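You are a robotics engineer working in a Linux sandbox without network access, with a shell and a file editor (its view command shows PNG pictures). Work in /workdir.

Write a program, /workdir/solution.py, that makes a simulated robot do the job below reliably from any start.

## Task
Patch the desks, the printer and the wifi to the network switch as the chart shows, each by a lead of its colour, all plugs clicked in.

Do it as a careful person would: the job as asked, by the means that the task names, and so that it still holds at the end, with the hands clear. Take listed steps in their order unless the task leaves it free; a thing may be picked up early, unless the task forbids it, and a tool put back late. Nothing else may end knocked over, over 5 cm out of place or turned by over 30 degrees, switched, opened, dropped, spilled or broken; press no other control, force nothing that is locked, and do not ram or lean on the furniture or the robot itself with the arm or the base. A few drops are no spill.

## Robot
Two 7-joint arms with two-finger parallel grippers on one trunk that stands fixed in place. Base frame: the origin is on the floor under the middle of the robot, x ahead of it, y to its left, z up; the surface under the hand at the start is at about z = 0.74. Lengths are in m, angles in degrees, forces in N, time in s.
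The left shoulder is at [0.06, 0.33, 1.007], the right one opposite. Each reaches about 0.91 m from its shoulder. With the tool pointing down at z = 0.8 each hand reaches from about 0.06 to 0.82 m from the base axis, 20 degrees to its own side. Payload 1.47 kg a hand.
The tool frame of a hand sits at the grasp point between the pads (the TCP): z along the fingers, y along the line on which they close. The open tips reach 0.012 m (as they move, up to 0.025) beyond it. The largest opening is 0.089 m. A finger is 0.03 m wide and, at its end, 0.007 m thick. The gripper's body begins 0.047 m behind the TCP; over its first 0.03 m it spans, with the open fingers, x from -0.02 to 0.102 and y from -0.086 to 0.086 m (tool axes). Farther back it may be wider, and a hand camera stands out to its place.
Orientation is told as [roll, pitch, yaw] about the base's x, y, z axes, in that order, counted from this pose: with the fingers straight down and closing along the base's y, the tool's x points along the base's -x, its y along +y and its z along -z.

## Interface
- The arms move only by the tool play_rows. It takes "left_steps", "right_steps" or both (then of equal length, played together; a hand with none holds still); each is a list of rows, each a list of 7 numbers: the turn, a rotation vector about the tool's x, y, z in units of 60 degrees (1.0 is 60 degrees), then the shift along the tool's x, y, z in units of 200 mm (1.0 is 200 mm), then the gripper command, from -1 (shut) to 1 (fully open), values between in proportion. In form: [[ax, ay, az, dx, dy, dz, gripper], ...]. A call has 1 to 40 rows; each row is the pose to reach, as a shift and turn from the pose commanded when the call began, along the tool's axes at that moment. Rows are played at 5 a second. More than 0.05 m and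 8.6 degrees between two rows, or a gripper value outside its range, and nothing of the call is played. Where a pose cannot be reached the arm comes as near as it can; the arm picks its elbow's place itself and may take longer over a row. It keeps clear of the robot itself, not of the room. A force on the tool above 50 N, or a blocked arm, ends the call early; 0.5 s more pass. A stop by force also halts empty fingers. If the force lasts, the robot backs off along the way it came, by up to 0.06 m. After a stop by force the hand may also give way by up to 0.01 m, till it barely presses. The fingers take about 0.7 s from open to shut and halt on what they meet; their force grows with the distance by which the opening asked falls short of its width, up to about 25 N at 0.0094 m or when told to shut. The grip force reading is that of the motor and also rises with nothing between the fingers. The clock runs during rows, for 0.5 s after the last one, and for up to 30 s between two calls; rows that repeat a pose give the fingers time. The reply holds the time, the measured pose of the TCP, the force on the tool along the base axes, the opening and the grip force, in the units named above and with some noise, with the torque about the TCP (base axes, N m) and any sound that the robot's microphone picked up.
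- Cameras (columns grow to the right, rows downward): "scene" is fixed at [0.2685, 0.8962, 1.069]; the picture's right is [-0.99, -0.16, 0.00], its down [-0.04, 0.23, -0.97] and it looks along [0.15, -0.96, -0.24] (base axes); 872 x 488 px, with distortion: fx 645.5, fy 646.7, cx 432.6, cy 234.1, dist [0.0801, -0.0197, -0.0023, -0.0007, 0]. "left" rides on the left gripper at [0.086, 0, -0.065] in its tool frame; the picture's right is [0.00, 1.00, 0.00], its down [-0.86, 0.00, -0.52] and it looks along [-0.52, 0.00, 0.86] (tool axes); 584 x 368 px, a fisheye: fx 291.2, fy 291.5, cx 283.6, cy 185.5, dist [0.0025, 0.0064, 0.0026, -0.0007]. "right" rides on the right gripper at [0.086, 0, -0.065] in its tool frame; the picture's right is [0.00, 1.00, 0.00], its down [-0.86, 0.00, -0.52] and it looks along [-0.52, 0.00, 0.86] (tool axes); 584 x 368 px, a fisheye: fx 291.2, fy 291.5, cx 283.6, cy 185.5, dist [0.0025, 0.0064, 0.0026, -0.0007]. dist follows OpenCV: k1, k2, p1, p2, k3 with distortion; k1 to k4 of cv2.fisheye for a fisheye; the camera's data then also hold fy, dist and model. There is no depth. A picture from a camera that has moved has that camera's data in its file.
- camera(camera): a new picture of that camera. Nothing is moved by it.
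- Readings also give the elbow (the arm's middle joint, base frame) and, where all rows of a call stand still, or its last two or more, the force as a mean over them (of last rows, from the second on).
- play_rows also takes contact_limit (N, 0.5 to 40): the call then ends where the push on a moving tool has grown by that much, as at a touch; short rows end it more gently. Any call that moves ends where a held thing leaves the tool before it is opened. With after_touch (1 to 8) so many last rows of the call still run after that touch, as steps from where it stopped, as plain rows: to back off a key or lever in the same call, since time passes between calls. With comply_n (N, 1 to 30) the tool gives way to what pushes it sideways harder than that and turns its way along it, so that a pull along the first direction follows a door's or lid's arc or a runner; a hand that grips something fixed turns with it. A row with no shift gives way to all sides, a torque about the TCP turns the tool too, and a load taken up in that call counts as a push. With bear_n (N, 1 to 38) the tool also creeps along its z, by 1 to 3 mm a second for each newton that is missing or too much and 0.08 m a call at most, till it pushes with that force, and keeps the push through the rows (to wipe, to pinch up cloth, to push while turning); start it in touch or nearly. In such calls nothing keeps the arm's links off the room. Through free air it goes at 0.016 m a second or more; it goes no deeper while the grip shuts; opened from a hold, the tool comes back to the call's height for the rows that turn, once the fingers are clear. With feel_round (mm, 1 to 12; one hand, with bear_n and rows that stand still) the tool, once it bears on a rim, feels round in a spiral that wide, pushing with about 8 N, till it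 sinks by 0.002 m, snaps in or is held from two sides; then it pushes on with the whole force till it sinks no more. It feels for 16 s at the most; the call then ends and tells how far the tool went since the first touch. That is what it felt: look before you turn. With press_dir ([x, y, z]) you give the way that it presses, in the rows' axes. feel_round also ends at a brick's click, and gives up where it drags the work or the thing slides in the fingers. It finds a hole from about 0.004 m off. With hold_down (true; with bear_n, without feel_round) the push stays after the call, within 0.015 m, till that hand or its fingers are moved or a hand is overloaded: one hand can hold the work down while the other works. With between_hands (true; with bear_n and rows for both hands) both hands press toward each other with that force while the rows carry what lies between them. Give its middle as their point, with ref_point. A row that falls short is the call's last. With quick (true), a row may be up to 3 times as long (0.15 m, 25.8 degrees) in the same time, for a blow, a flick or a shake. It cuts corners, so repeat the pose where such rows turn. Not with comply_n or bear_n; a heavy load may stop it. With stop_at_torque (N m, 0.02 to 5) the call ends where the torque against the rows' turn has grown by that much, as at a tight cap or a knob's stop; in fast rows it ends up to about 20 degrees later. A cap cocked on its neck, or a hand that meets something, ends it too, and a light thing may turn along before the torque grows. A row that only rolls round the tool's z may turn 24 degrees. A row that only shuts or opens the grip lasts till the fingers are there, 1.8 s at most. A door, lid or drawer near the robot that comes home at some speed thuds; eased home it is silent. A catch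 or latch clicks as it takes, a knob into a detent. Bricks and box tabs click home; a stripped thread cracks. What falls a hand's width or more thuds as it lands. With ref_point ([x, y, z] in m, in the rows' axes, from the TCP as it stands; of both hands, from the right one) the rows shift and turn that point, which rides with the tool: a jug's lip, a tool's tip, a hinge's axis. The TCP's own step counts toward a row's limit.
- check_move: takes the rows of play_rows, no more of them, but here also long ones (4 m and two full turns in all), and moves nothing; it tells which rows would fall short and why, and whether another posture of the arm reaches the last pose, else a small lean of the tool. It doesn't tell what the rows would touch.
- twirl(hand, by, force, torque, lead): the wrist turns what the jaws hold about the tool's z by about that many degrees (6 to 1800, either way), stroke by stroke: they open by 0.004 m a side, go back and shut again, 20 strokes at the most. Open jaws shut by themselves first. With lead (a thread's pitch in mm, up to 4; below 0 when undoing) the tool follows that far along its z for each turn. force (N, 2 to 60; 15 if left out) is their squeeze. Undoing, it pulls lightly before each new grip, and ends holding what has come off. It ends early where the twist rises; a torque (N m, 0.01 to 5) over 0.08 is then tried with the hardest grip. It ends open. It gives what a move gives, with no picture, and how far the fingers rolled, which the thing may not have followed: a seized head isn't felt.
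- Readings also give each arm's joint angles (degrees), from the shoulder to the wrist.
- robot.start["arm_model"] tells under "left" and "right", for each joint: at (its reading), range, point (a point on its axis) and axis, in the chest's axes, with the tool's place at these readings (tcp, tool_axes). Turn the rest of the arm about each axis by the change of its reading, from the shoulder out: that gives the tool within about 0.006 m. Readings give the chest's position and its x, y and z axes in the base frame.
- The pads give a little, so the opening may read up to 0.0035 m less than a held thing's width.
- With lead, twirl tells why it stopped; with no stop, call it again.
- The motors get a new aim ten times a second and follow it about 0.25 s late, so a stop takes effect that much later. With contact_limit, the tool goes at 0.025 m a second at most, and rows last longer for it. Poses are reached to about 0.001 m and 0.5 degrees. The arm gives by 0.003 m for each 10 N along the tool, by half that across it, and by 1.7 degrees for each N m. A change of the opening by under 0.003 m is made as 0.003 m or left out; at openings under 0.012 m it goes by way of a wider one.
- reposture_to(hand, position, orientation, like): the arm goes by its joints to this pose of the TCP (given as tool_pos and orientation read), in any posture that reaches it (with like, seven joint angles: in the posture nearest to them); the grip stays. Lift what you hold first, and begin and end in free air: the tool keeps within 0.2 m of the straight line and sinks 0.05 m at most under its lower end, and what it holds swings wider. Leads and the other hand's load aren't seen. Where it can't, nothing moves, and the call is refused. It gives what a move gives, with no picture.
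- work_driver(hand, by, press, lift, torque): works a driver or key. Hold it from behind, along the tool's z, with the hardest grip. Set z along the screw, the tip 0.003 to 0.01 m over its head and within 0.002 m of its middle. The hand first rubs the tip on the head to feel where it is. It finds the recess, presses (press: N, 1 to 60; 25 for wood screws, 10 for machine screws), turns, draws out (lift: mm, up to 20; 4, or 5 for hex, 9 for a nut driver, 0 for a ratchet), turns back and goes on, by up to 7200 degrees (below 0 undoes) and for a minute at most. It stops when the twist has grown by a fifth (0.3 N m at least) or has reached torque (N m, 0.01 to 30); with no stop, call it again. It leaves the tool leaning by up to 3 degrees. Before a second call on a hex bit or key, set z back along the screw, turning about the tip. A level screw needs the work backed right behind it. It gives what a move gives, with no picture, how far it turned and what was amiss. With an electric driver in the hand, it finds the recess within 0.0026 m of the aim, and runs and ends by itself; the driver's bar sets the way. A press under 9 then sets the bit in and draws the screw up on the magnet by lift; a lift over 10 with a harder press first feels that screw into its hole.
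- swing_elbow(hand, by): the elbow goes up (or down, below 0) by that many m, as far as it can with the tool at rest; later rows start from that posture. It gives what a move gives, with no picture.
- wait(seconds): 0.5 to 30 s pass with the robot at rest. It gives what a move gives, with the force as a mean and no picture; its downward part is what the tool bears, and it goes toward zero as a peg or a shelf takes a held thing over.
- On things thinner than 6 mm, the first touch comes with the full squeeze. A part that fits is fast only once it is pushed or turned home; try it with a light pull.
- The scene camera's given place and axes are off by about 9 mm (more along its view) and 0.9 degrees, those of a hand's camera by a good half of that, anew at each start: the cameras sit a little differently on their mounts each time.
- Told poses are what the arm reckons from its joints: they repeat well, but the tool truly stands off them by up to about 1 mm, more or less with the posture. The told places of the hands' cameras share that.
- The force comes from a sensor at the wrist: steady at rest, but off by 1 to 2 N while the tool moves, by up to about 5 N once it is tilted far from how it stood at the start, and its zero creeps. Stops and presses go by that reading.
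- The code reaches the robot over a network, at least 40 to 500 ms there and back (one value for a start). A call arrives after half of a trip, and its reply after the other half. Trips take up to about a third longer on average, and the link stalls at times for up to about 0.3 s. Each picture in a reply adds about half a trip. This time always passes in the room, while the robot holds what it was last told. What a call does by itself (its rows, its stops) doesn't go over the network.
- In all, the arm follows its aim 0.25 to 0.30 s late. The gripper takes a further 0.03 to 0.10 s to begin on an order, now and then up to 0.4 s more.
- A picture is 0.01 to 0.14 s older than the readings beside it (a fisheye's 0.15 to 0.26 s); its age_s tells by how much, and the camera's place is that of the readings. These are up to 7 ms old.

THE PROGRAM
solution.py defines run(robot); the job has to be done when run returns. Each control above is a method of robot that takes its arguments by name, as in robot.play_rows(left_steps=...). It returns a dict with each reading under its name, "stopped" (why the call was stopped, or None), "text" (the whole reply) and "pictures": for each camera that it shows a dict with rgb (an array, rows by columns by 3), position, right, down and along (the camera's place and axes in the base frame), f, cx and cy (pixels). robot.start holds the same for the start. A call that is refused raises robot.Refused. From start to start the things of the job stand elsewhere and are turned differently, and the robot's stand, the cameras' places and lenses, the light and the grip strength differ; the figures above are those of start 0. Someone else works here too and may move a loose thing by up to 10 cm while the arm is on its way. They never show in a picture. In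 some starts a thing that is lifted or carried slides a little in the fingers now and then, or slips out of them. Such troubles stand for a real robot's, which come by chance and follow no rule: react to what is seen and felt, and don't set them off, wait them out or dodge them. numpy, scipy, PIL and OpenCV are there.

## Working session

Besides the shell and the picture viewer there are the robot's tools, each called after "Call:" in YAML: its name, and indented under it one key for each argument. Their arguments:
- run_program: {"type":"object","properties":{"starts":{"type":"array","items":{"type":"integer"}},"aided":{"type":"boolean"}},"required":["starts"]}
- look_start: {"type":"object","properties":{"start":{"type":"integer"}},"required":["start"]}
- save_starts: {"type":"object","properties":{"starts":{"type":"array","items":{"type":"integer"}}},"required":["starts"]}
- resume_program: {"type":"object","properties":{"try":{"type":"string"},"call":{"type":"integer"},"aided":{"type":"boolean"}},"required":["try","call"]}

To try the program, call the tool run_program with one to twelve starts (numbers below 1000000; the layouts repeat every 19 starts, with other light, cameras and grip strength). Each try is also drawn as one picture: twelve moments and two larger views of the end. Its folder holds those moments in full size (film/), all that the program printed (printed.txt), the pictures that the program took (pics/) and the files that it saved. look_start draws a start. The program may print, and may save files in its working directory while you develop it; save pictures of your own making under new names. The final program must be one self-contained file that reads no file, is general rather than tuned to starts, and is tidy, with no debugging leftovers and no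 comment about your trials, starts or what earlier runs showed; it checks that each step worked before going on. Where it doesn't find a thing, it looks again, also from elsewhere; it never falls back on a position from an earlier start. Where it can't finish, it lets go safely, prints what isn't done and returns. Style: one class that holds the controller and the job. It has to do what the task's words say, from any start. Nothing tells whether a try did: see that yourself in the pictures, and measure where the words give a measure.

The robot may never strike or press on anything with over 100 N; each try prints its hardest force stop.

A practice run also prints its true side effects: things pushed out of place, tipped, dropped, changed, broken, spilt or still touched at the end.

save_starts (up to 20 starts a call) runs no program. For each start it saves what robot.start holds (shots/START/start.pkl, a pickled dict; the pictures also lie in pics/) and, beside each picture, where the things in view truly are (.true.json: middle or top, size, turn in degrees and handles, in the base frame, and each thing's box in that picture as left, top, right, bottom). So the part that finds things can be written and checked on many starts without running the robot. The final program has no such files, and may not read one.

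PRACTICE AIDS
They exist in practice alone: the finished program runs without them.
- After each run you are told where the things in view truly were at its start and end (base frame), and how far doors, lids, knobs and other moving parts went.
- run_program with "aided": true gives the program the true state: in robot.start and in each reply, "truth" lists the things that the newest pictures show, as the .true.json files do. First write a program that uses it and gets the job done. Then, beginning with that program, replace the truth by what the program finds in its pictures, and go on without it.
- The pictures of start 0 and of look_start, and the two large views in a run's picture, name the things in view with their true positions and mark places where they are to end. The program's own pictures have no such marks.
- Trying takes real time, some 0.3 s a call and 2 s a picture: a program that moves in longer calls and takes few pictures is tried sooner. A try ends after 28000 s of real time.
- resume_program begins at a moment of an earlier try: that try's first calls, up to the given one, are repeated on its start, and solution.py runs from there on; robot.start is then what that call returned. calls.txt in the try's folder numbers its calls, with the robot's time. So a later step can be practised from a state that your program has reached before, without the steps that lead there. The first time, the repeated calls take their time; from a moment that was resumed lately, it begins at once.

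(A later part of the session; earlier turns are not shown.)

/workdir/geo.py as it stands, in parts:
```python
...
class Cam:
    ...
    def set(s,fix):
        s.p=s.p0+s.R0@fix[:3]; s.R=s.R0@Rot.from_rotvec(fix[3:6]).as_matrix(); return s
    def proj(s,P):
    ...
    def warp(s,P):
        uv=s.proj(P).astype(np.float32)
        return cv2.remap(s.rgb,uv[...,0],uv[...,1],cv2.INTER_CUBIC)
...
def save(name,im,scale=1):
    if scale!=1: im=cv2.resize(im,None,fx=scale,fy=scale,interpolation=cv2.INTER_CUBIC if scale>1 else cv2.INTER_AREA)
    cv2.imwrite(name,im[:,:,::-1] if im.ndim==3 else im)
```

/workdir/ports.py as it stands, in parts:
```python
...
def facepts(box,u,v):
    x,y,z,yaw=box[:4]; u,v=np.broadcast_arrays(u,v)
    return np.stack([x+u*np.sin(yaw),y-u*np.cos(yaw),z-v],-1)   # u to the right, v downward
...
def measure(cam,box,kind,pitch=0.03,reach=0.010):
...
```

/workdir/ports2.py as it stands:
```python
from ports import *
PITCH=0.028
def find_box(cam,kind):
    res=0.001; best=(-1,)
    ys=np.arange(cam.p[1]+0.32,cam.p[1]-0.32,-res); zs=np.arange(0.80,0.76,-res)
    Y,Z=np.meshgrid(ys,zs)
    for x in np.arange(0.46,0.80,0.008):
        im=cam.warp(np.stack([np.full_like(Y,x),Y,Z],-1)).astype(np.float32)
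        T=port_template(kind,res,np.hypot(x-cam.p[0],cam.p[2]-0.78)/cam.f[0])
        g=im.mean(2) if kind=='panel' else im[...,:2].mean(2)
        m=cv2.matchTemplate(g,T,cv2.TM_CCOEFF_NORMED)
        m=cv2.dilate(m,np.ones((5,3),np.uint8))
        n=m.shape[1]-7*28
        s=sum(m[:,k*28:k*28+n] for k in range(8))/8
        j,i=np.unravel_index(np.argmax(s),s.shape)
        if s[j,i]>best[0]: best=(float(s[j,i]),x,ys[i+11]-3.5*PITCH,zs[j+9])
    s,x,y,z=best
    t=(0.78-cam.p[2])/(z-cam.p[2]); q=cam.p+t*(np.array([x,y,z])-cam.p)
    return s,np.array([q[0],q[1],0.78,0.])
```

```bash
cd /workdir; mkdir -p data; for d in runs/006* runs/007*; do s=${d##*start}; cp $d/log.pkl data/$s.pkl; done
cat > t6.py <<'E'
from ports2 import *
np.set_printoptions(precision=1,suppress=True,linewidth=200)
out={}
for s in range(19):
    L=pickle.load(open(f'data/{s}.pkl','rb')); out[s]={}
    for hand,kind,ids in(('left','panel',[0,2,4,6,8]),('right','switch',[1,3,5,7,9])):
        cams=[Cam(L[i]['pic']) for i in ids]
        sc,b=find_box(cams[0],kind)
        x=np.r_[np.zeros(6),b]
        for it in range(3):
            obs=[]
            for ci,c in enumerate(cams):
                c.set(x[:6])
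                m=measure(c,x[6:10],kind,0.028,0.012 if it==0 else 0.004)
                obs+=[(ci,k,uv) for k,uv,q,_,_ in m if q>(0.9 if kind=='panel' else 0.6)]
            ci=np.array([o[0] for o in obs]); kk=np.array([o[1] for o in obs]); uv=np.array([o[2] for o in obs])
            def f(x):
                P=facepts(x[6:10],(kk-3.5)*0.028,0.); r=np.zeros_like(uv)
                for i,c in enumerate(cams): r[ci==i]=c.set(x[:6]).proj(P[ci==i])-uv[ci==i]
                return np.r_[r.ravel(),x[:3]/0.005*0.6,x[3:6]/0.008*0.6]
            r=least_squares(f,x,loss='soft_l1',f_scale=0.4,x_scale=1e-3); x=r.x
        out[s][hand]=x
        print(s,hand[0],len(obs),x*1e3,round(np.sqrt(np.mean(r.fun**2)),2),end=' | ' if hand=='left' else '\n')
pickle.dump(out,open('data/cal.pkl','wb'))
E
python3 t6.py
```

```text
0 l 40 [  3.1  -2.    1.3  -4.2   8.6   4.1 547.7 185.2 779.2  -2.5] 0.18 | 0 r 38 [  2.   -0.8  12.  -11.8  11.8   0.3 548.  -84.8 779.9   1.9] 0.27
1 l 40 [  3.1   0.6   2.5  -8.    7.1   1.9 647.2 286.1 778.9  -0.4] 0.51 | 1 r 36 [ -4.2  -1.7  -0.6   5.3   2.8 -12.2 649.8  15.3 782.5  -0.7] 0.21
2 l 40 [  0.7  -3.5  -5.1  -2.3   4.4   2.  597.9 185.4 779.9   6.2] 0.16 | 2 r 40 [  1.4   5.3   3.1   6.1  12.   -8.6 598.8 -83.7 780.7  -1. ] 0.45
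3 l 40 [  2.4  -3.3  -1.3   5.4  -2.8   0.2 647.5 185.6 779.2   0.6] 0.18 | 3 r 39 [ -5.9  -2.2   3.3  -4.7  -3.8   3.8 647.7 -84.3 778.2   0.5] 0.26
4 l 40 [  0.8   3.1 -11.9  -5.5   2.1   0.3 648.5 185.4 779.5   2.1] 0.18 | 4 r 33 [  0.    4.1  -4.8   4.2  -1.3  -5.5 648.5 -84.6 779.    3.6] 0.18
5 l 40 [  0.1  -1.8  -3.4  -1.6  13.    0.3 647.5 233.6 779.1  -2.8] 0.32 | 5 r 35 [ -2.4  -3.3  -4.    1.7   5.6  -2.3 647.7 -34.5 779.2   1.8] 0.28
6 l 40 [ -6.8   2.3   8.9   1.1   9.5  -4.9 649.2 184.2 779.2   1.1] 0.22 | 6 r 36 [ -4.9   0.9   5.7  -5.8   3.3  -8.2 648.8 -84.5 780.    1.1] 0.19
7 l 40 [  3.3   2.7   0.    2.6   9.5  -0.7 599.3 236.  780.6   5.8] 0.26 | 7 r 38 [  0.4   0.2  -0.3   4.7   8.9   1.4 598.7 -35.3 780.1   0.3] 0.17
8 l 40 [ -2.   -3.6   0.9  -0.    9.6  -4.4 548.5 235.1 778.9   3.5] 0.14 | 8 r 37 [ -2.1   3.2   4.8 -10.1  13.1  -2.6 549.8 -34.1 780.    0.4] 0.23
9 l 40 [ -7.1   1.4   3.6 -14.4  -4.4  -3.3 649.6 234.9 779.9  -3.6] 0.41 | 9 r 36 [  1.8  -3.4   3.6  -4.    2.3   0.2 647.3 -34.4 779.1   5.6] 0.19
10 l 40 [  3.5  -4.   -6.4  -8.6  -2.   -2.6 647.4 186.1 779.9   0.2] 0.22 | 10 r 40 [  1.4  -1.1   9.3  -3.7  -2.    4.9 648.7 -85.  780.1   3. ] 0.18
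11 l 40 [ -1.3  -2.    5.4   7.2   2.2   1.7 548.4 185.8 780.9   7.7] 0.28 | 11 r 37 [ -3.9   0.3  -5.9  -7.7  -2.1   4.8 548.5 -85.4 779.4  -1.4] 0.16
12 l 40 [  0.7   3.8  11.3   1.7   3.1  -3.9 547.9 185.7 778.9   1.5] 0.19 | 12 r 36 [ -0.9  -4.8   2.5   0.4   1.7   0.2 548.3 -84.5 779.3   0. ] 0.13
13 l 40 [  2.4   7.3   4.4   0.2   8.2  -0.5 649.4 186.5 782.5   1.8] 0.47 | 13 r 36 [ -4.7  -2.   -1.3  12.3  -3.5  -6.  647.7 -83.2 779.1   7.8] 0.31
14 l 40 [ -4.4  -1.6  -5.5   1.   -0.9   2.8 548.6 185.9 780.3   3.7] 0.17 | 14 r 40 [ -0.6   0.5   8.4  -4.3   6.2   8.  548.6 -84.7 780.3   1.4] 0.2
15 l 40 [ -3.2  -5.3  -0.5  -4.8  -1.5   4.7 547.8 235.2 779.1   0.7] 0.26 | 15 r 36 [-10.4   2.2  13.5 -11.1  -8.   -0.6 548.8 -35.1 780.4  -4.5] 0.33
16 l 40 [ -2.2  -4.3   1.9  -7.4   0.1  -5.6 547.7 185.8 779.    1.7] 0.3 | 16 r 38 [ -0.6  -6.1  -0.2  -8.6   6.4  -4.7 549.4 -85.5 780.1  -1.5] 0.22
17 l 40 [ -1.3   0.9   0.3   6.9   1.1  -1.1 698.8 234.8 780.7   2.3] 0.13 | 17 r 37 [ -2.8   0.3   5.    9.8  -2.5  -1.3 698.9 -34.5 780.2   2.6] 0.16
18 l 32 [  0.7  -2.6  -1.5  -3.    5.2   3.7 597.7 233.9 786.5   0.1] 0.16 | 18 r 33 [  3.7  -3.7   5.4  -4.2  13.8   9.8 598.5 -34.9 781.3   0.1] 0.27
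```

```bash
cd /workdir; ls; cat lib0.py; cat e4.py; cat mk.sh
```

```text
__pycache__
data
e1.py
e2.py
e3.py
e4.py
geo.py
lib0.py
mk.sh
mont.py
pics
ports.py
ports2.py
runs
sheet.py
shots
solution.py
start0
t1.py
t2.py
t3.py
t4.py
t5.py
t6.py
tmp
import numpy as np, time, pickle, os
from scipy.spatial.transform import Rotation as Rot
R0=np.diag([-1.,1.,-1.])
def Rof(o): return Rot.from_euler('xyz',o,degrees=True).as_matrix()@R0
class Ctl:
    def __init__(s,robot):
        s.r=robot; s.last=robot.start; s.n=0; s.log=[]
        s.p={h:np.array(s.last[h+'_tool_pos']) for h in('left','right')}
        s.R={h:Rof(s.last[h+'_orientation']) for h in('left','right')}
        s.g={h:s.last[h+'_opening']/0.089*2-1 for h in('left','right')}
        for h in s.g: s.g[h]=float(np.clip(s.g[h],-1,1))
    def meas(s,h): return np.array(s.last[h+'_tool_pos']),Rof(s.last[h+'_orientation'])
    def rows(s,h,p,R,g,n):
        dp=s.R[h].T@(p-s.p[h]); rv=Rot.from_matrix(s.R[h].T@R).as_rotvec(degrees=True)
        return [[*(rv*k/n/60),*(dp*k/n/0.2),g] for k in range(1,n+1)]
    def go(s,h,p=None,o=None,w=None,step=0.03,hold=0,verbose=True,**kw):
        p=s.p[h] if p is None else np.array(p,float)
        R=s.R[h] if o is None else (Rof(o) if np.ndim(o)==1 else o)
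        g=s.g[h] if w is None else float(np.clip(w/0.089*2-1,-1,1))
        ang=np.degrees(Rot.from_matrix(s.R[h].T@R).magnitude())
        n=int(max(1,np.ceil(np.linalg.norm(p-s.p[h])/step),np.ceil(ang/7)))
        rows=s.rows(h,p,R,g,n); rows+= [rows[-1]]*hold
        t=time.time()
        s.last=s.r.play_rows(**{h+'_steps':[[float(x) for x in r] for r in rows]},**kw)
        s.p[h],s.R[h],s.g[h]=p,R,g
        L=s.last
        if L['stopped']: s.p[h],s.R[h]=s.meas(h)
        if verbose: print(f"go {h} {np.round(p,4)} t={L['clock']} pos={L[h+'_tool_pos']} o={L[h+'_orientation']} F={L[h+'_ft_force']} T={L[h+'_wrist_torque']} w={L[h+'_opening']} ff={L[h+'_finger_force']} stop={L['stopped']} pics={list(L.get('pictures',{}))} real={time.time()-t:.1f}",flush=True)
        return L
    def shot(s,c,tag=''):
        t=time.time()
        L=s.r.camera(camera=c)
        s.log.append(dict(tag=tag,cam=c,reply={k:v for k,v in L.items() if k!='pictures'},pic=L['pictures'][c],state={k:v for k,v in s.last.items() if k!='pictures'}))
        print('shot',len(s.log)-1,c,tag,f'{time.time()-t:.1f}',flush=True)
        return L
    def save(s,name='log.pkl'): pickle.dump(s.log,open(name,'wb'))
import sys; sys.path.insert(0,'/workdir')
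from ports2 import *
def go2(c,tg,hold=1,step=0.045):
    n=1
    for h,(p,o) in tg.items():
        n=max(n,np.ceil(np.linalg.norm(np.array(p)-c.p[h])/step),np.ceil(np.degrees(Rot.from_matrix(c.R[h].T@Rof(o)).magnitude())/8))
    kw={}
    for h,(p,o) in tg.items():
        r=c.rows(h,np.array(p),Rof(o),c.g[h],int(n)); kw[h+'_steps']=[[float(x) for x in q] for q in r+[r[-1]]*hold]
    c.last=c.r.play_rows(**kw)
    for h,(p,o) in tg.items():
        c.p[h],c.R[h]=np.array(p,float),Rof(o)
        m,R=c.meas(h); e=np.linalg.norm(m-p); a=np.degrees(Rot.from_matrix(R.T@Rof(o)).magnitude())
        if e>0.003 or a>1.5: print('OFF',h,np.round(p,3),o,round(e,4),round(a,1),[l for l in c.last['text'].split('\n') if not l.startswith(('left_','right_','chest','clock'))])
CAM=np.array([0.0855,0,-0.0657])
def aim(target,dist,o,up=8):
    R=Rof(o); a=np.radians(31-up); d=R@np.array([-np.sin(a),0,np.cos(a)])
    return np.array(target)-dist*d-R@CAM,o
def run(robot):
    sys.stdout=open('out.txt','w',buffering=1)
    t0=time.time()
    c=Ctl(robot); c.g={'left':1.,'right':1.}
    go2(c,{'left':([0.42,0.2,0.94],[0,-30,0]),'right':([0.42,-0.12,0.94],[0,-30,0])})
    box={}
    for h,k in(('left','panel'),('right','switch')):
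        s,box[h]=find_box(Cam(c.shot(h,'find')['pictures'][h]),k); print(k,s,box[h])
    for dist,o in[(0.20,(0,-30,0)),(0.19,(0,-25,22)),(0.19,(0,-25,-15)),(0.19,(0,-5,0))]:
        go2(c,{h:aim(box[h][:3],dist,(o[0],o[1],o[2]*(1 if h=='right' else 1))) for h in box})
        for h in box: c.shot(h,'cal')
    X=box['left'][0]; Y=(box['left'][1]+box['right'][1])/2
    for yl,yr in((0.33,-0.08),(0.12,-0.27)):
        go2(c,{'left':([X-0.22,Y+yl,0.995],(0,8,0)),'right':([X-0.22,Y+yr,0.995],(0,8,0))})
        for h in box: c.shot(h,'top')
    go2(c,{'left':([X-0.10,Y,1.07],(0,-45,0)),'right':([X-0.22,Y-0.29,1.05],(0,8,0))})
    c.shot('left','chart')
    c.save()
    print('clock',c.last['clock'],'real',time.time()-t0)

    c.go('left',[X-0.22,Y+0.3,0.95],[0,0,0])
#!/bin/bash
# concatenate files into solution.py
cat "$@" > /workdir/solution.py
```

```bash
cd /workdir; cat geo.py; cat ports.py; cat ports2.py; cat t6.py; cat sheet.py; ls runs | head -80
```

```text
import numpy as np, cv2, pickle
from scipy.spatial.transform import Rotation as Rot
R0=np.diag([-1.,1.,-1.])
def Rof(o): return Rot.from_euler('xyz',o,degrees=True).as_matrix()@R0
class Cam:
    def __init__(s,pic,fix=None):
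        s.rgb=pic['rgb']; s.f=np.array([pic['f'],pic.get('fy',pic['f'])]); s.c=np.array([pic['cx'],pic['cy']]); s.k=np.array(pic['dist']); s.model=pic['model']
        A=np.array([pic['right'],pic['down'],pic['along']],float).T
        u,_,vt=np.linalg.svd(A); s.R0=u@vt; s.p0=np.array(pic['position'],float)
        s.set(np.zeros(6) if fix is None else fix)
    def set(s,fix):
        s.p=s.p0+s.R0@fix[:3]; s.R=s.R0@Rot.from_rotvec(fix[3:6]).as_matrix(); return s
    def proj(s,P):
        q=(np.asarray(P,float)-s.p)@s.R
        if s.model=='fisheye':
            r=np.hypot(q[...,0],q[...,1]); t=np.arctan2(r,q[...,2]); t2=t*t
            d=t*(1+t2*(s.k[0]+t2*(s.k[1]+t2*(s.k[2]+t2*s.k[3]))))
            return q[...,:2]*(d/np.maximum(r,1e-12))[...,None]*s.f+s.c
        x=q[...,0]/q[...,2]; y=q[...,1]/q[...,2]; r2=x*x+y*y; k1,k2,p1,p2,k3=s.k
        g=1+r2*(k1+r2*(k2+r2*k3))
        return np.stack([x*g+2*p1*x*y+p2*(r2+2*x*x),y*g+p1*(r2+2*y*y)+2*p2*x*y],-1)*s.f+s.c
    def ray(s,uv):
        m=(np.asarray(uv,float)-s.c)/s.f; d=np.linalg.norm(m,axis=-1); t=d.copy()
        for _ in range(6):
            t2=t*t; t=d/(1+t2*(s.k[0]+t2*(s.k[1]+t2*(s.k[2]+t2*s.k[3]))))
        v=np.concatenate([m*(np.sin(t)/np.maximum(d,1e-12))[...,None],np.cos(t)[...,None]],-1)
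        return v@s.R.T
    def warp(s,P):
        uv=s.proj(P).astype(np.float32)
        return cv2.remap(s.rgb,uv[...,0],uv[...,1],cv2.INTER_CUBIC)
    def face(s,x,y0,y1,z0,z1,res):
        Y,Z=np.meshgrid(np.arange(y0,y1,-res),np.arange(z1,z0,-res))
        return s.warp(np.stack([np.full_like(Y,x),Y,Z],-1))
    def top(s,z,x0,x1,y0,y1,res):
        Y,X=np.meshgrid(np.arange(y1,y0,-res),np.arange(x1,x0,-res))
        return s.warp(np.stack([X,Y,np.full_like(Y,z)],-1))
def save(name,im,scale=1):
    if scale!=1: im=cv2.resize(im,None,fx=scale,fy=scale,interpolation=cv2.INTER_CUBIC if scale>1 else cv2.INTER_AREA)
    cv2.imwrite(name,im[:,:,::-1] if im.ndim==3 else im)
from geo import *
from scipy.optimize import least_squares
def port_template(kind,res,blur):
    n=8; r=res/n
    y=np.abs(np.arange(-round(0.011/res)*n-n//2,round(0.011/res)*n+n//2)+0.5)*r
    z=np.abs(np.arange(-round(0.009/res)*n-n//2,round(0.009/res)*n+n//2)+0.5)*r
    d=np.maximum(y[None]-0.0070,z[:,None]-0.0050)
    t=np.where(d<0,0.,1.) if kind=='panel' else np.where(d<-0.0003,0.25,np.where(d<0.0005,1.,0.))
    t=cv2.resize(t.astype(np.float32),None,fx=1/n,fy=1/n,interpolation=cv2.INTER_AREA)
    return cv2.GaussianBlur(t,(0,0),blur/res)
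def facepts(box,u,v):
    x,y,z,yaw=box[:4]; u,v=np.broadcast_arrays(u,v)
    return np.stack([x+u*np.sin(yaw),y-u*np.cos(yaw),z-v],-1)   # u to the right, v downward
def peak(m):
    j,i=np.unravel_index(np.argmax(m),m.shape)
    if not(0<j<m.shape[0]-1 and 0<i<m.shape[1]-1): return None
    f=lambda a,b,c:0.5*(a-c)/min(a-2*b+c,-1e-9)
    return i+f(*m[j,i-1:i+2]),j+f(*m[j-1:j+2,i]),m[j,i]
def measure(cam,box,kind,pitch=0.03,reach=0.010):
    res=0.0004; out=[]
    nu,nv=round((0.011+reach)/res),round((0.009+reach)/res)
    for k in range(8):
        u0=(k-3.5)*pitch
        c=facepts(box,u0,0.); uv=cam.proj(c)
        if not(15<uv[0]<569 and 12<uv[1]<356): continue
        px=np.linalg.norm(c-cam.p)/cam.f[0]
        T=port_template(kind,res,px*0.9)
        im=cam.warp(facepts(box,u0+np.arange(-nu,nu+1)[None]*res,np.arange(-nv,nv+1)[:,None]*res)).astype(np.float32)
        g=im.mean(2) if kind=='panel' else im[...,:2].mean(2)
        m=cv2.matchTemplate(g,T,cv2.TM_CCOEFF_NORMED); pk=peak(m)
        if pk is None: continue
        du,dv=(pk[0]-(m.shape[1]-1)/2)*res,(pk[1]-(m.shape[0]-1)/2)*res
        out.append((k,cam.proj(facepts(box,u0+du,dv)),pk[2],du,dv))
    return out
from ports import *
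PITCH=0.028
def find_box(cam,kind):
    res=0.001; best=(-1,)
    ys=np.arange(cam.p[1]+0.32,cam.p[1]-0.32,-res); zs=np.arange(0.80,0.76,-res)
    Y,Z=np.meshgrid(ys,zs)
    for x in np.arange(0.46,0.80,0.008):
        im=cam.warp(np.stack([np.full_like(Y,x),Y,Z],-1)).astype(np.float32)
        T=port_template(kind,res,np.hypot(x-cam.p[0],cam.p[2]-0.78)/cam.f[0])
        g=im.mean(2) if kind=='panel' else im[...,:2].mean(2)
        m=cv2.matchTemplate(g,T,cv2.TM_CCOEFF_NORMED)
        m=cv2.dilate(m,np.ones((5,3),np.uint8))
        n=m.shape[1]-7*28
        s=sum(m[:,k*28:k*28+n] for k in range(8))/8
        j,i=np.unravel_index(np.argmax(s),s.shape)
        if s[j,i]>best[0]: best=(float(s[j,i]),x,ys[i+11]-3.5*PITCH,zs[j+9])
    s,x,y,z=best
    t=(0.78-cam.p[2])/(z-cam.p[2]); q=cam.p+t*(np.array([x,y,z])-cam.p)
    return s,np.array([q[0],q[1],0.78,0.])
from ports2 import *
np.set_printoptions(precision=1,suppress=True,linewidth=200)
out={}
for s in range(19):
    L=pickle.load(open(f'data/{s}.pkl','rb')); out[s]={}
    for hand,kind,ids in(('left','panel',[0,2,4,6,8]),('right','switch',[1,3,5,7,9])):
        cams=[Cam(L[i]['pic']) for i in ids]
        sc,b=find_box(cams[0],kind)
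        x=np.r_[np.zeros(6),b]
        for it in range(3):
            obs=[]
            for ci,c in enumerate(cams):
                c.set(x[:6])
                m=measure(c,x[6:10],kind,0.028,0.012 if it==0 else 0.004)
                obs+=[(ci,k,uv) for k,uv,q,_,_ in m if q>(0.9 if kind=='panel' else 0.6)]
            ci=np.array([o[0] for o in obs]); kk=np.array([o[1] for o in obs]); uv=np.array([o[2] for o in obs])
            def f(x):
                P=facepts(x[6:10],(kk-3.5)*0.028,0.); r=np.zeros_like(uv)
                for i,c in enumerate(cams): r[ci==i]=c.set(x[:6]).proj(P[ci==i])-uv[ci==i]
                return np.r_[r.ravel(),x[:3]/0.005*0.6,x[3:6]/0.008*0.6]
            r=least_squares(f,x,loss='soft_l1',f_scale=0.4,x_scale=1e-3); x=r.x
        out[s][hand]=x
        print(s,hand[0],len(obs),x*1e3,round(np.sqrt(np.mean(r.fun**2)),2),end=' | ' if hand=='left' else '\n')
pickle.dump(out,open('data/cal.pkl','wb'))
import sys,cv2,numpy as np,glob
def sheet(files,out,cols=3,scale=1.0,flip=True):
    ims=[]
    for f in files:
        im=cv2.imread(f)
        if flip and 'scene' not in f and 'film' not in f: im=im[::-1,::-1].copy()
        ims.append((im,f))
    H=max(i.shape[0] for i,_ in ims); W=max(i.shape[1] for i,_ in ims)
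    o=[]
    for im,f in ims:
        b=np.zeros((H,W,3),np.uint8); b[:im.shape[0],:im.shape[1]]=im
        if scale!=1: b=cv2.resize(b,None,fx=scale,fy=scale,interpolation=cv2.INTER_CUBIC if scale>1 else cv2.INTER_AREA)
        cv2.putText(b,f.split('/')[-1][:-4],(4,b.shape[0]-6),0,0.5,(0,255,255),1); o.append(b)
    while len(o)%cols: o.append(np.zeros_like(o[0]))
    cv2.imwrite(out,np.vstack([np.hstack(o[k:k+cols]) for k in range(0,len(o),cols)]))
if __name__=='__main__':
    sheet(sys.argv[4:],sys.argv[1],int(sys.argv[2]),float(sys.argv[3]))
002_start0
003_start0
004_start0
005_start0
005_start1
005_start17
005_start2
006_start0
006_start1
006_start10
006_start11
006_start2
006_start3
006_start4
006_start5
006_start6
006_start7
006_start8
006_start9
007_start12
007_start13
007_start14
007_start15
007_start16
007_start17
007_start18
```

```bash
cd /workdir; cat > t7.py <<'E'
from geo import *
import sys
cal=pickle.load(open('data/cal.pkl','rb'))
def mosaic(s,res=0.001,z=0.746):
    L=pickle.load(open(f'data/{s}.pkl','rb'))
    X=cal[s]['left'][6]; Y=(cal[s]['left'][7]+cal[s]['right'][7])/2
    Yg,Xg=np.meshgrid(np.arange(Y+0.45,Y-0.45,-res),np.arange(X+0.10,X-0.42,-res))
    P=np.stack([Xg,Yg,np.full_like(Xg,z)],-1)
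    best=np.full(Xg.shape,9.); out=np.zeros(Xg.shape+(3,),np.uint8)
    for i in (10,11,12,13):
        c=Cam(L[i]['pic'],cal[s][L[i]['cam']][:6])
        uv=c.proj(P); im=c.warp(P)
        ok=(uv[...,0]>2)&(uv[...,0]<581)&(uv[...,1]>2)&(uv[...,1]<365)
        d=np.linalg.norm(P-c.p,axis=-1)+np.where(uv[...,1]<140,0.15,0)
        d[~ok]=9
        m=d<best; out[m]=im[m]; best[m]=d[m]
    return out
if __name__=='__main__':
    ims=[mosaic(int(a)) for a in sys.argv[1:]]
    while len(ims)%2: ims.append(ims[0]*0)
    save('tmp/a.png',np.vstack([np.hstack(ims[k:k+2]) for k in range(0,len(ims),2)]))
E
python3 t7.py 0 3 10 15
python3 - <<'E'
import sys; sys.path.insert(0,'/workdir')
from geo import *
L=pickle.load(open('/workdir/data/0.pkl','rb'))
save('/workdir/tmp/b.png',L[14]['pic']['rgb'][::-1,::-1],1.5)
E
```

```text
Traceback (most recent call last):
  File "/workdir/t7.py", line 21, in <module>
    save('tmp/a.png',np.vstack([np.hstack(ims[k:k+2]) for k in range(0,len(ims),2)]))
                     ~~~~~~~~~^^^^^^^^^^^^^^^^^^^^^^^^^^^^^^^^^^^^^^^^^^^^^^^^^^^^^^
ValueError: all the input array dimensions except for the concatenation axis must match exactly, but along dimension 1, the array at index 0 has size 1801 and the array at index 1 has size 1802
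```

View /workdir/tmp/a.png

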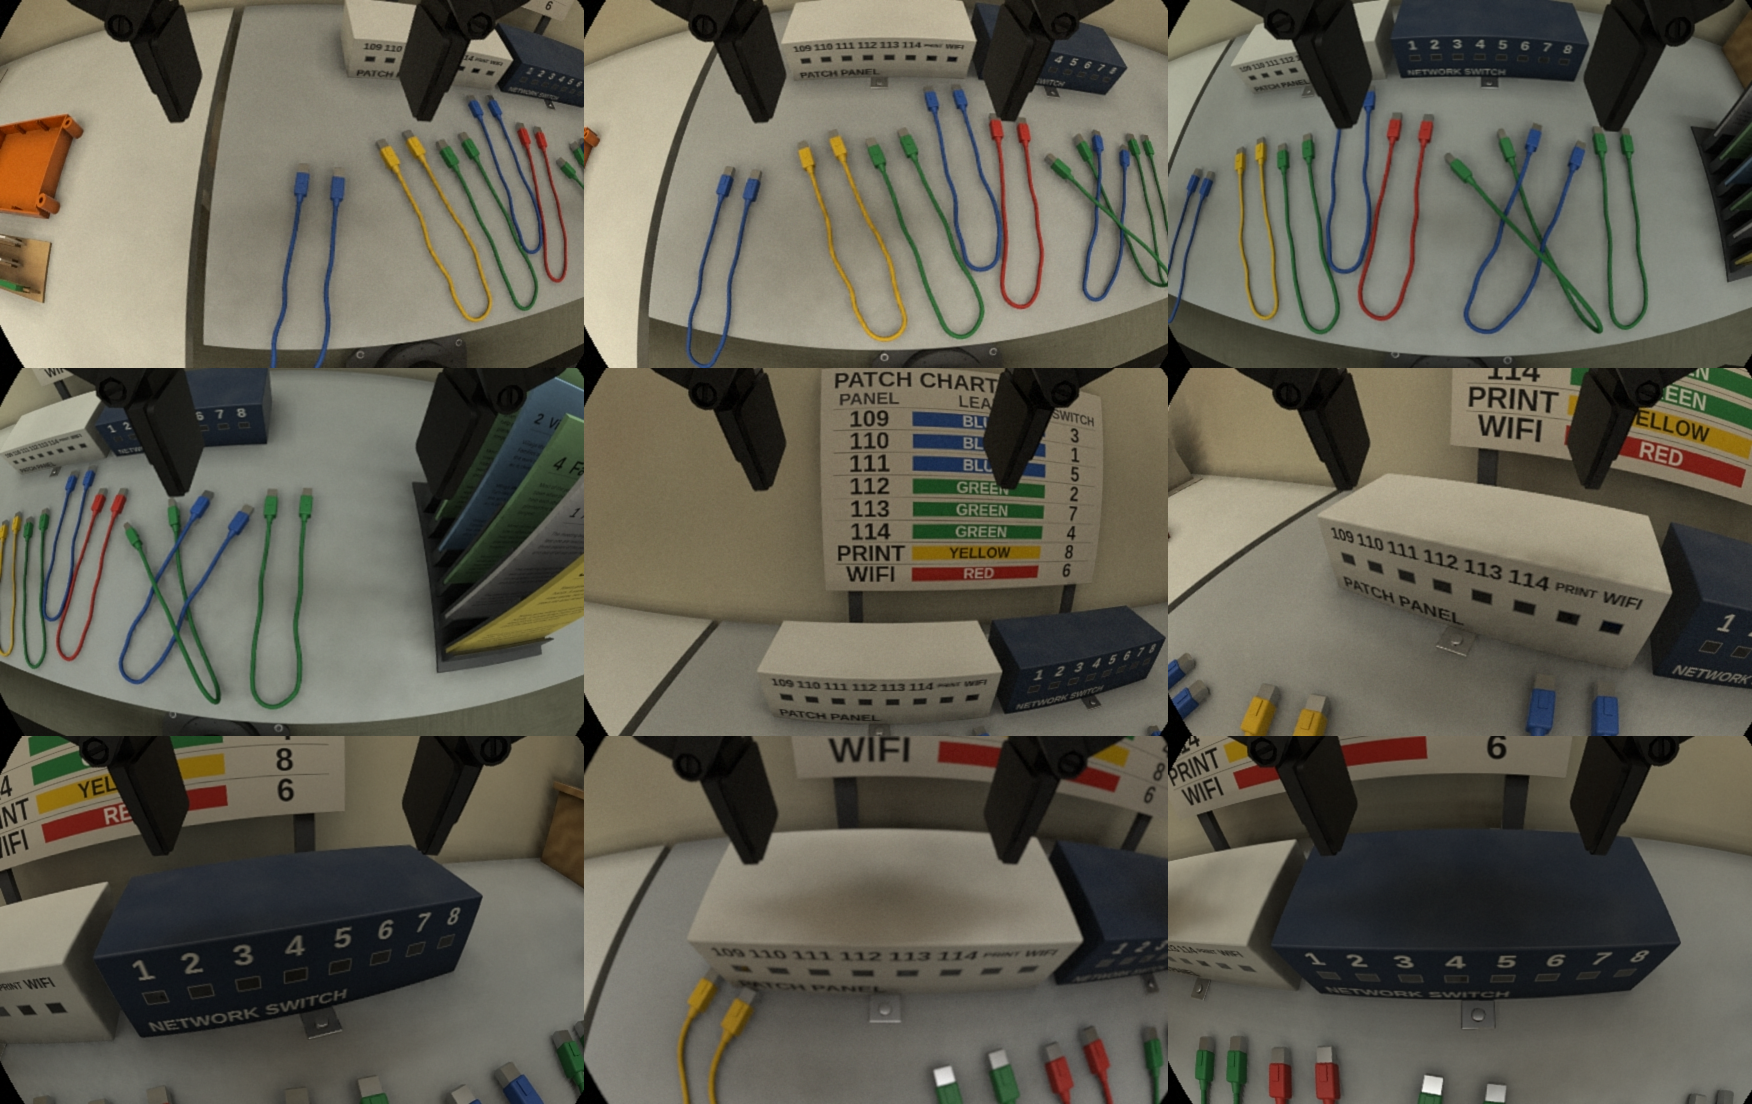

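View /workdir/tmp/b.png

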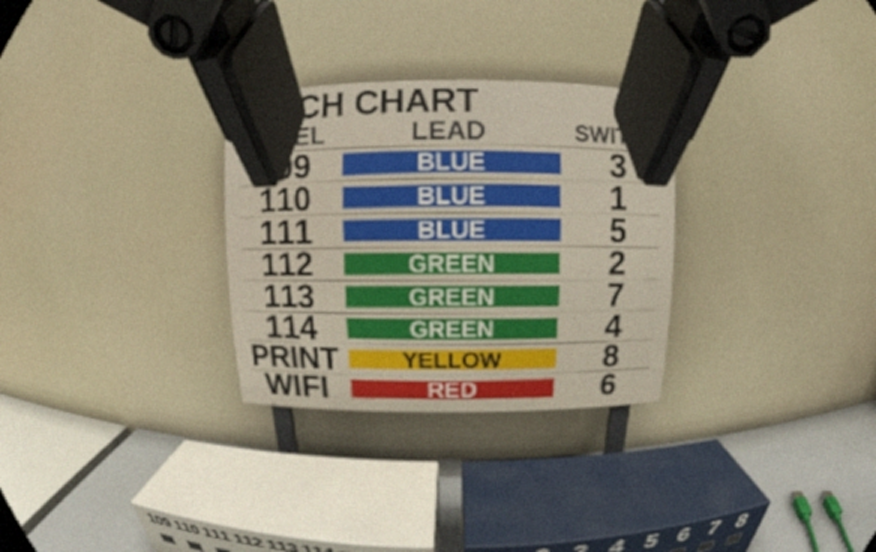

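```bash
cd /workdir; sed -i 's/np.arange(Y+0.45,Y-0.45,-res),np.arange(X+0.10,X-0.42,-res)/Y+0.45-np.arange(round(0.9\/res))*res,X+0.08-np.arange(round(0.47\/res))*res/' t7.py; python3 t7.py 0 3 10 15 2 7
```

```text
(no output)
```

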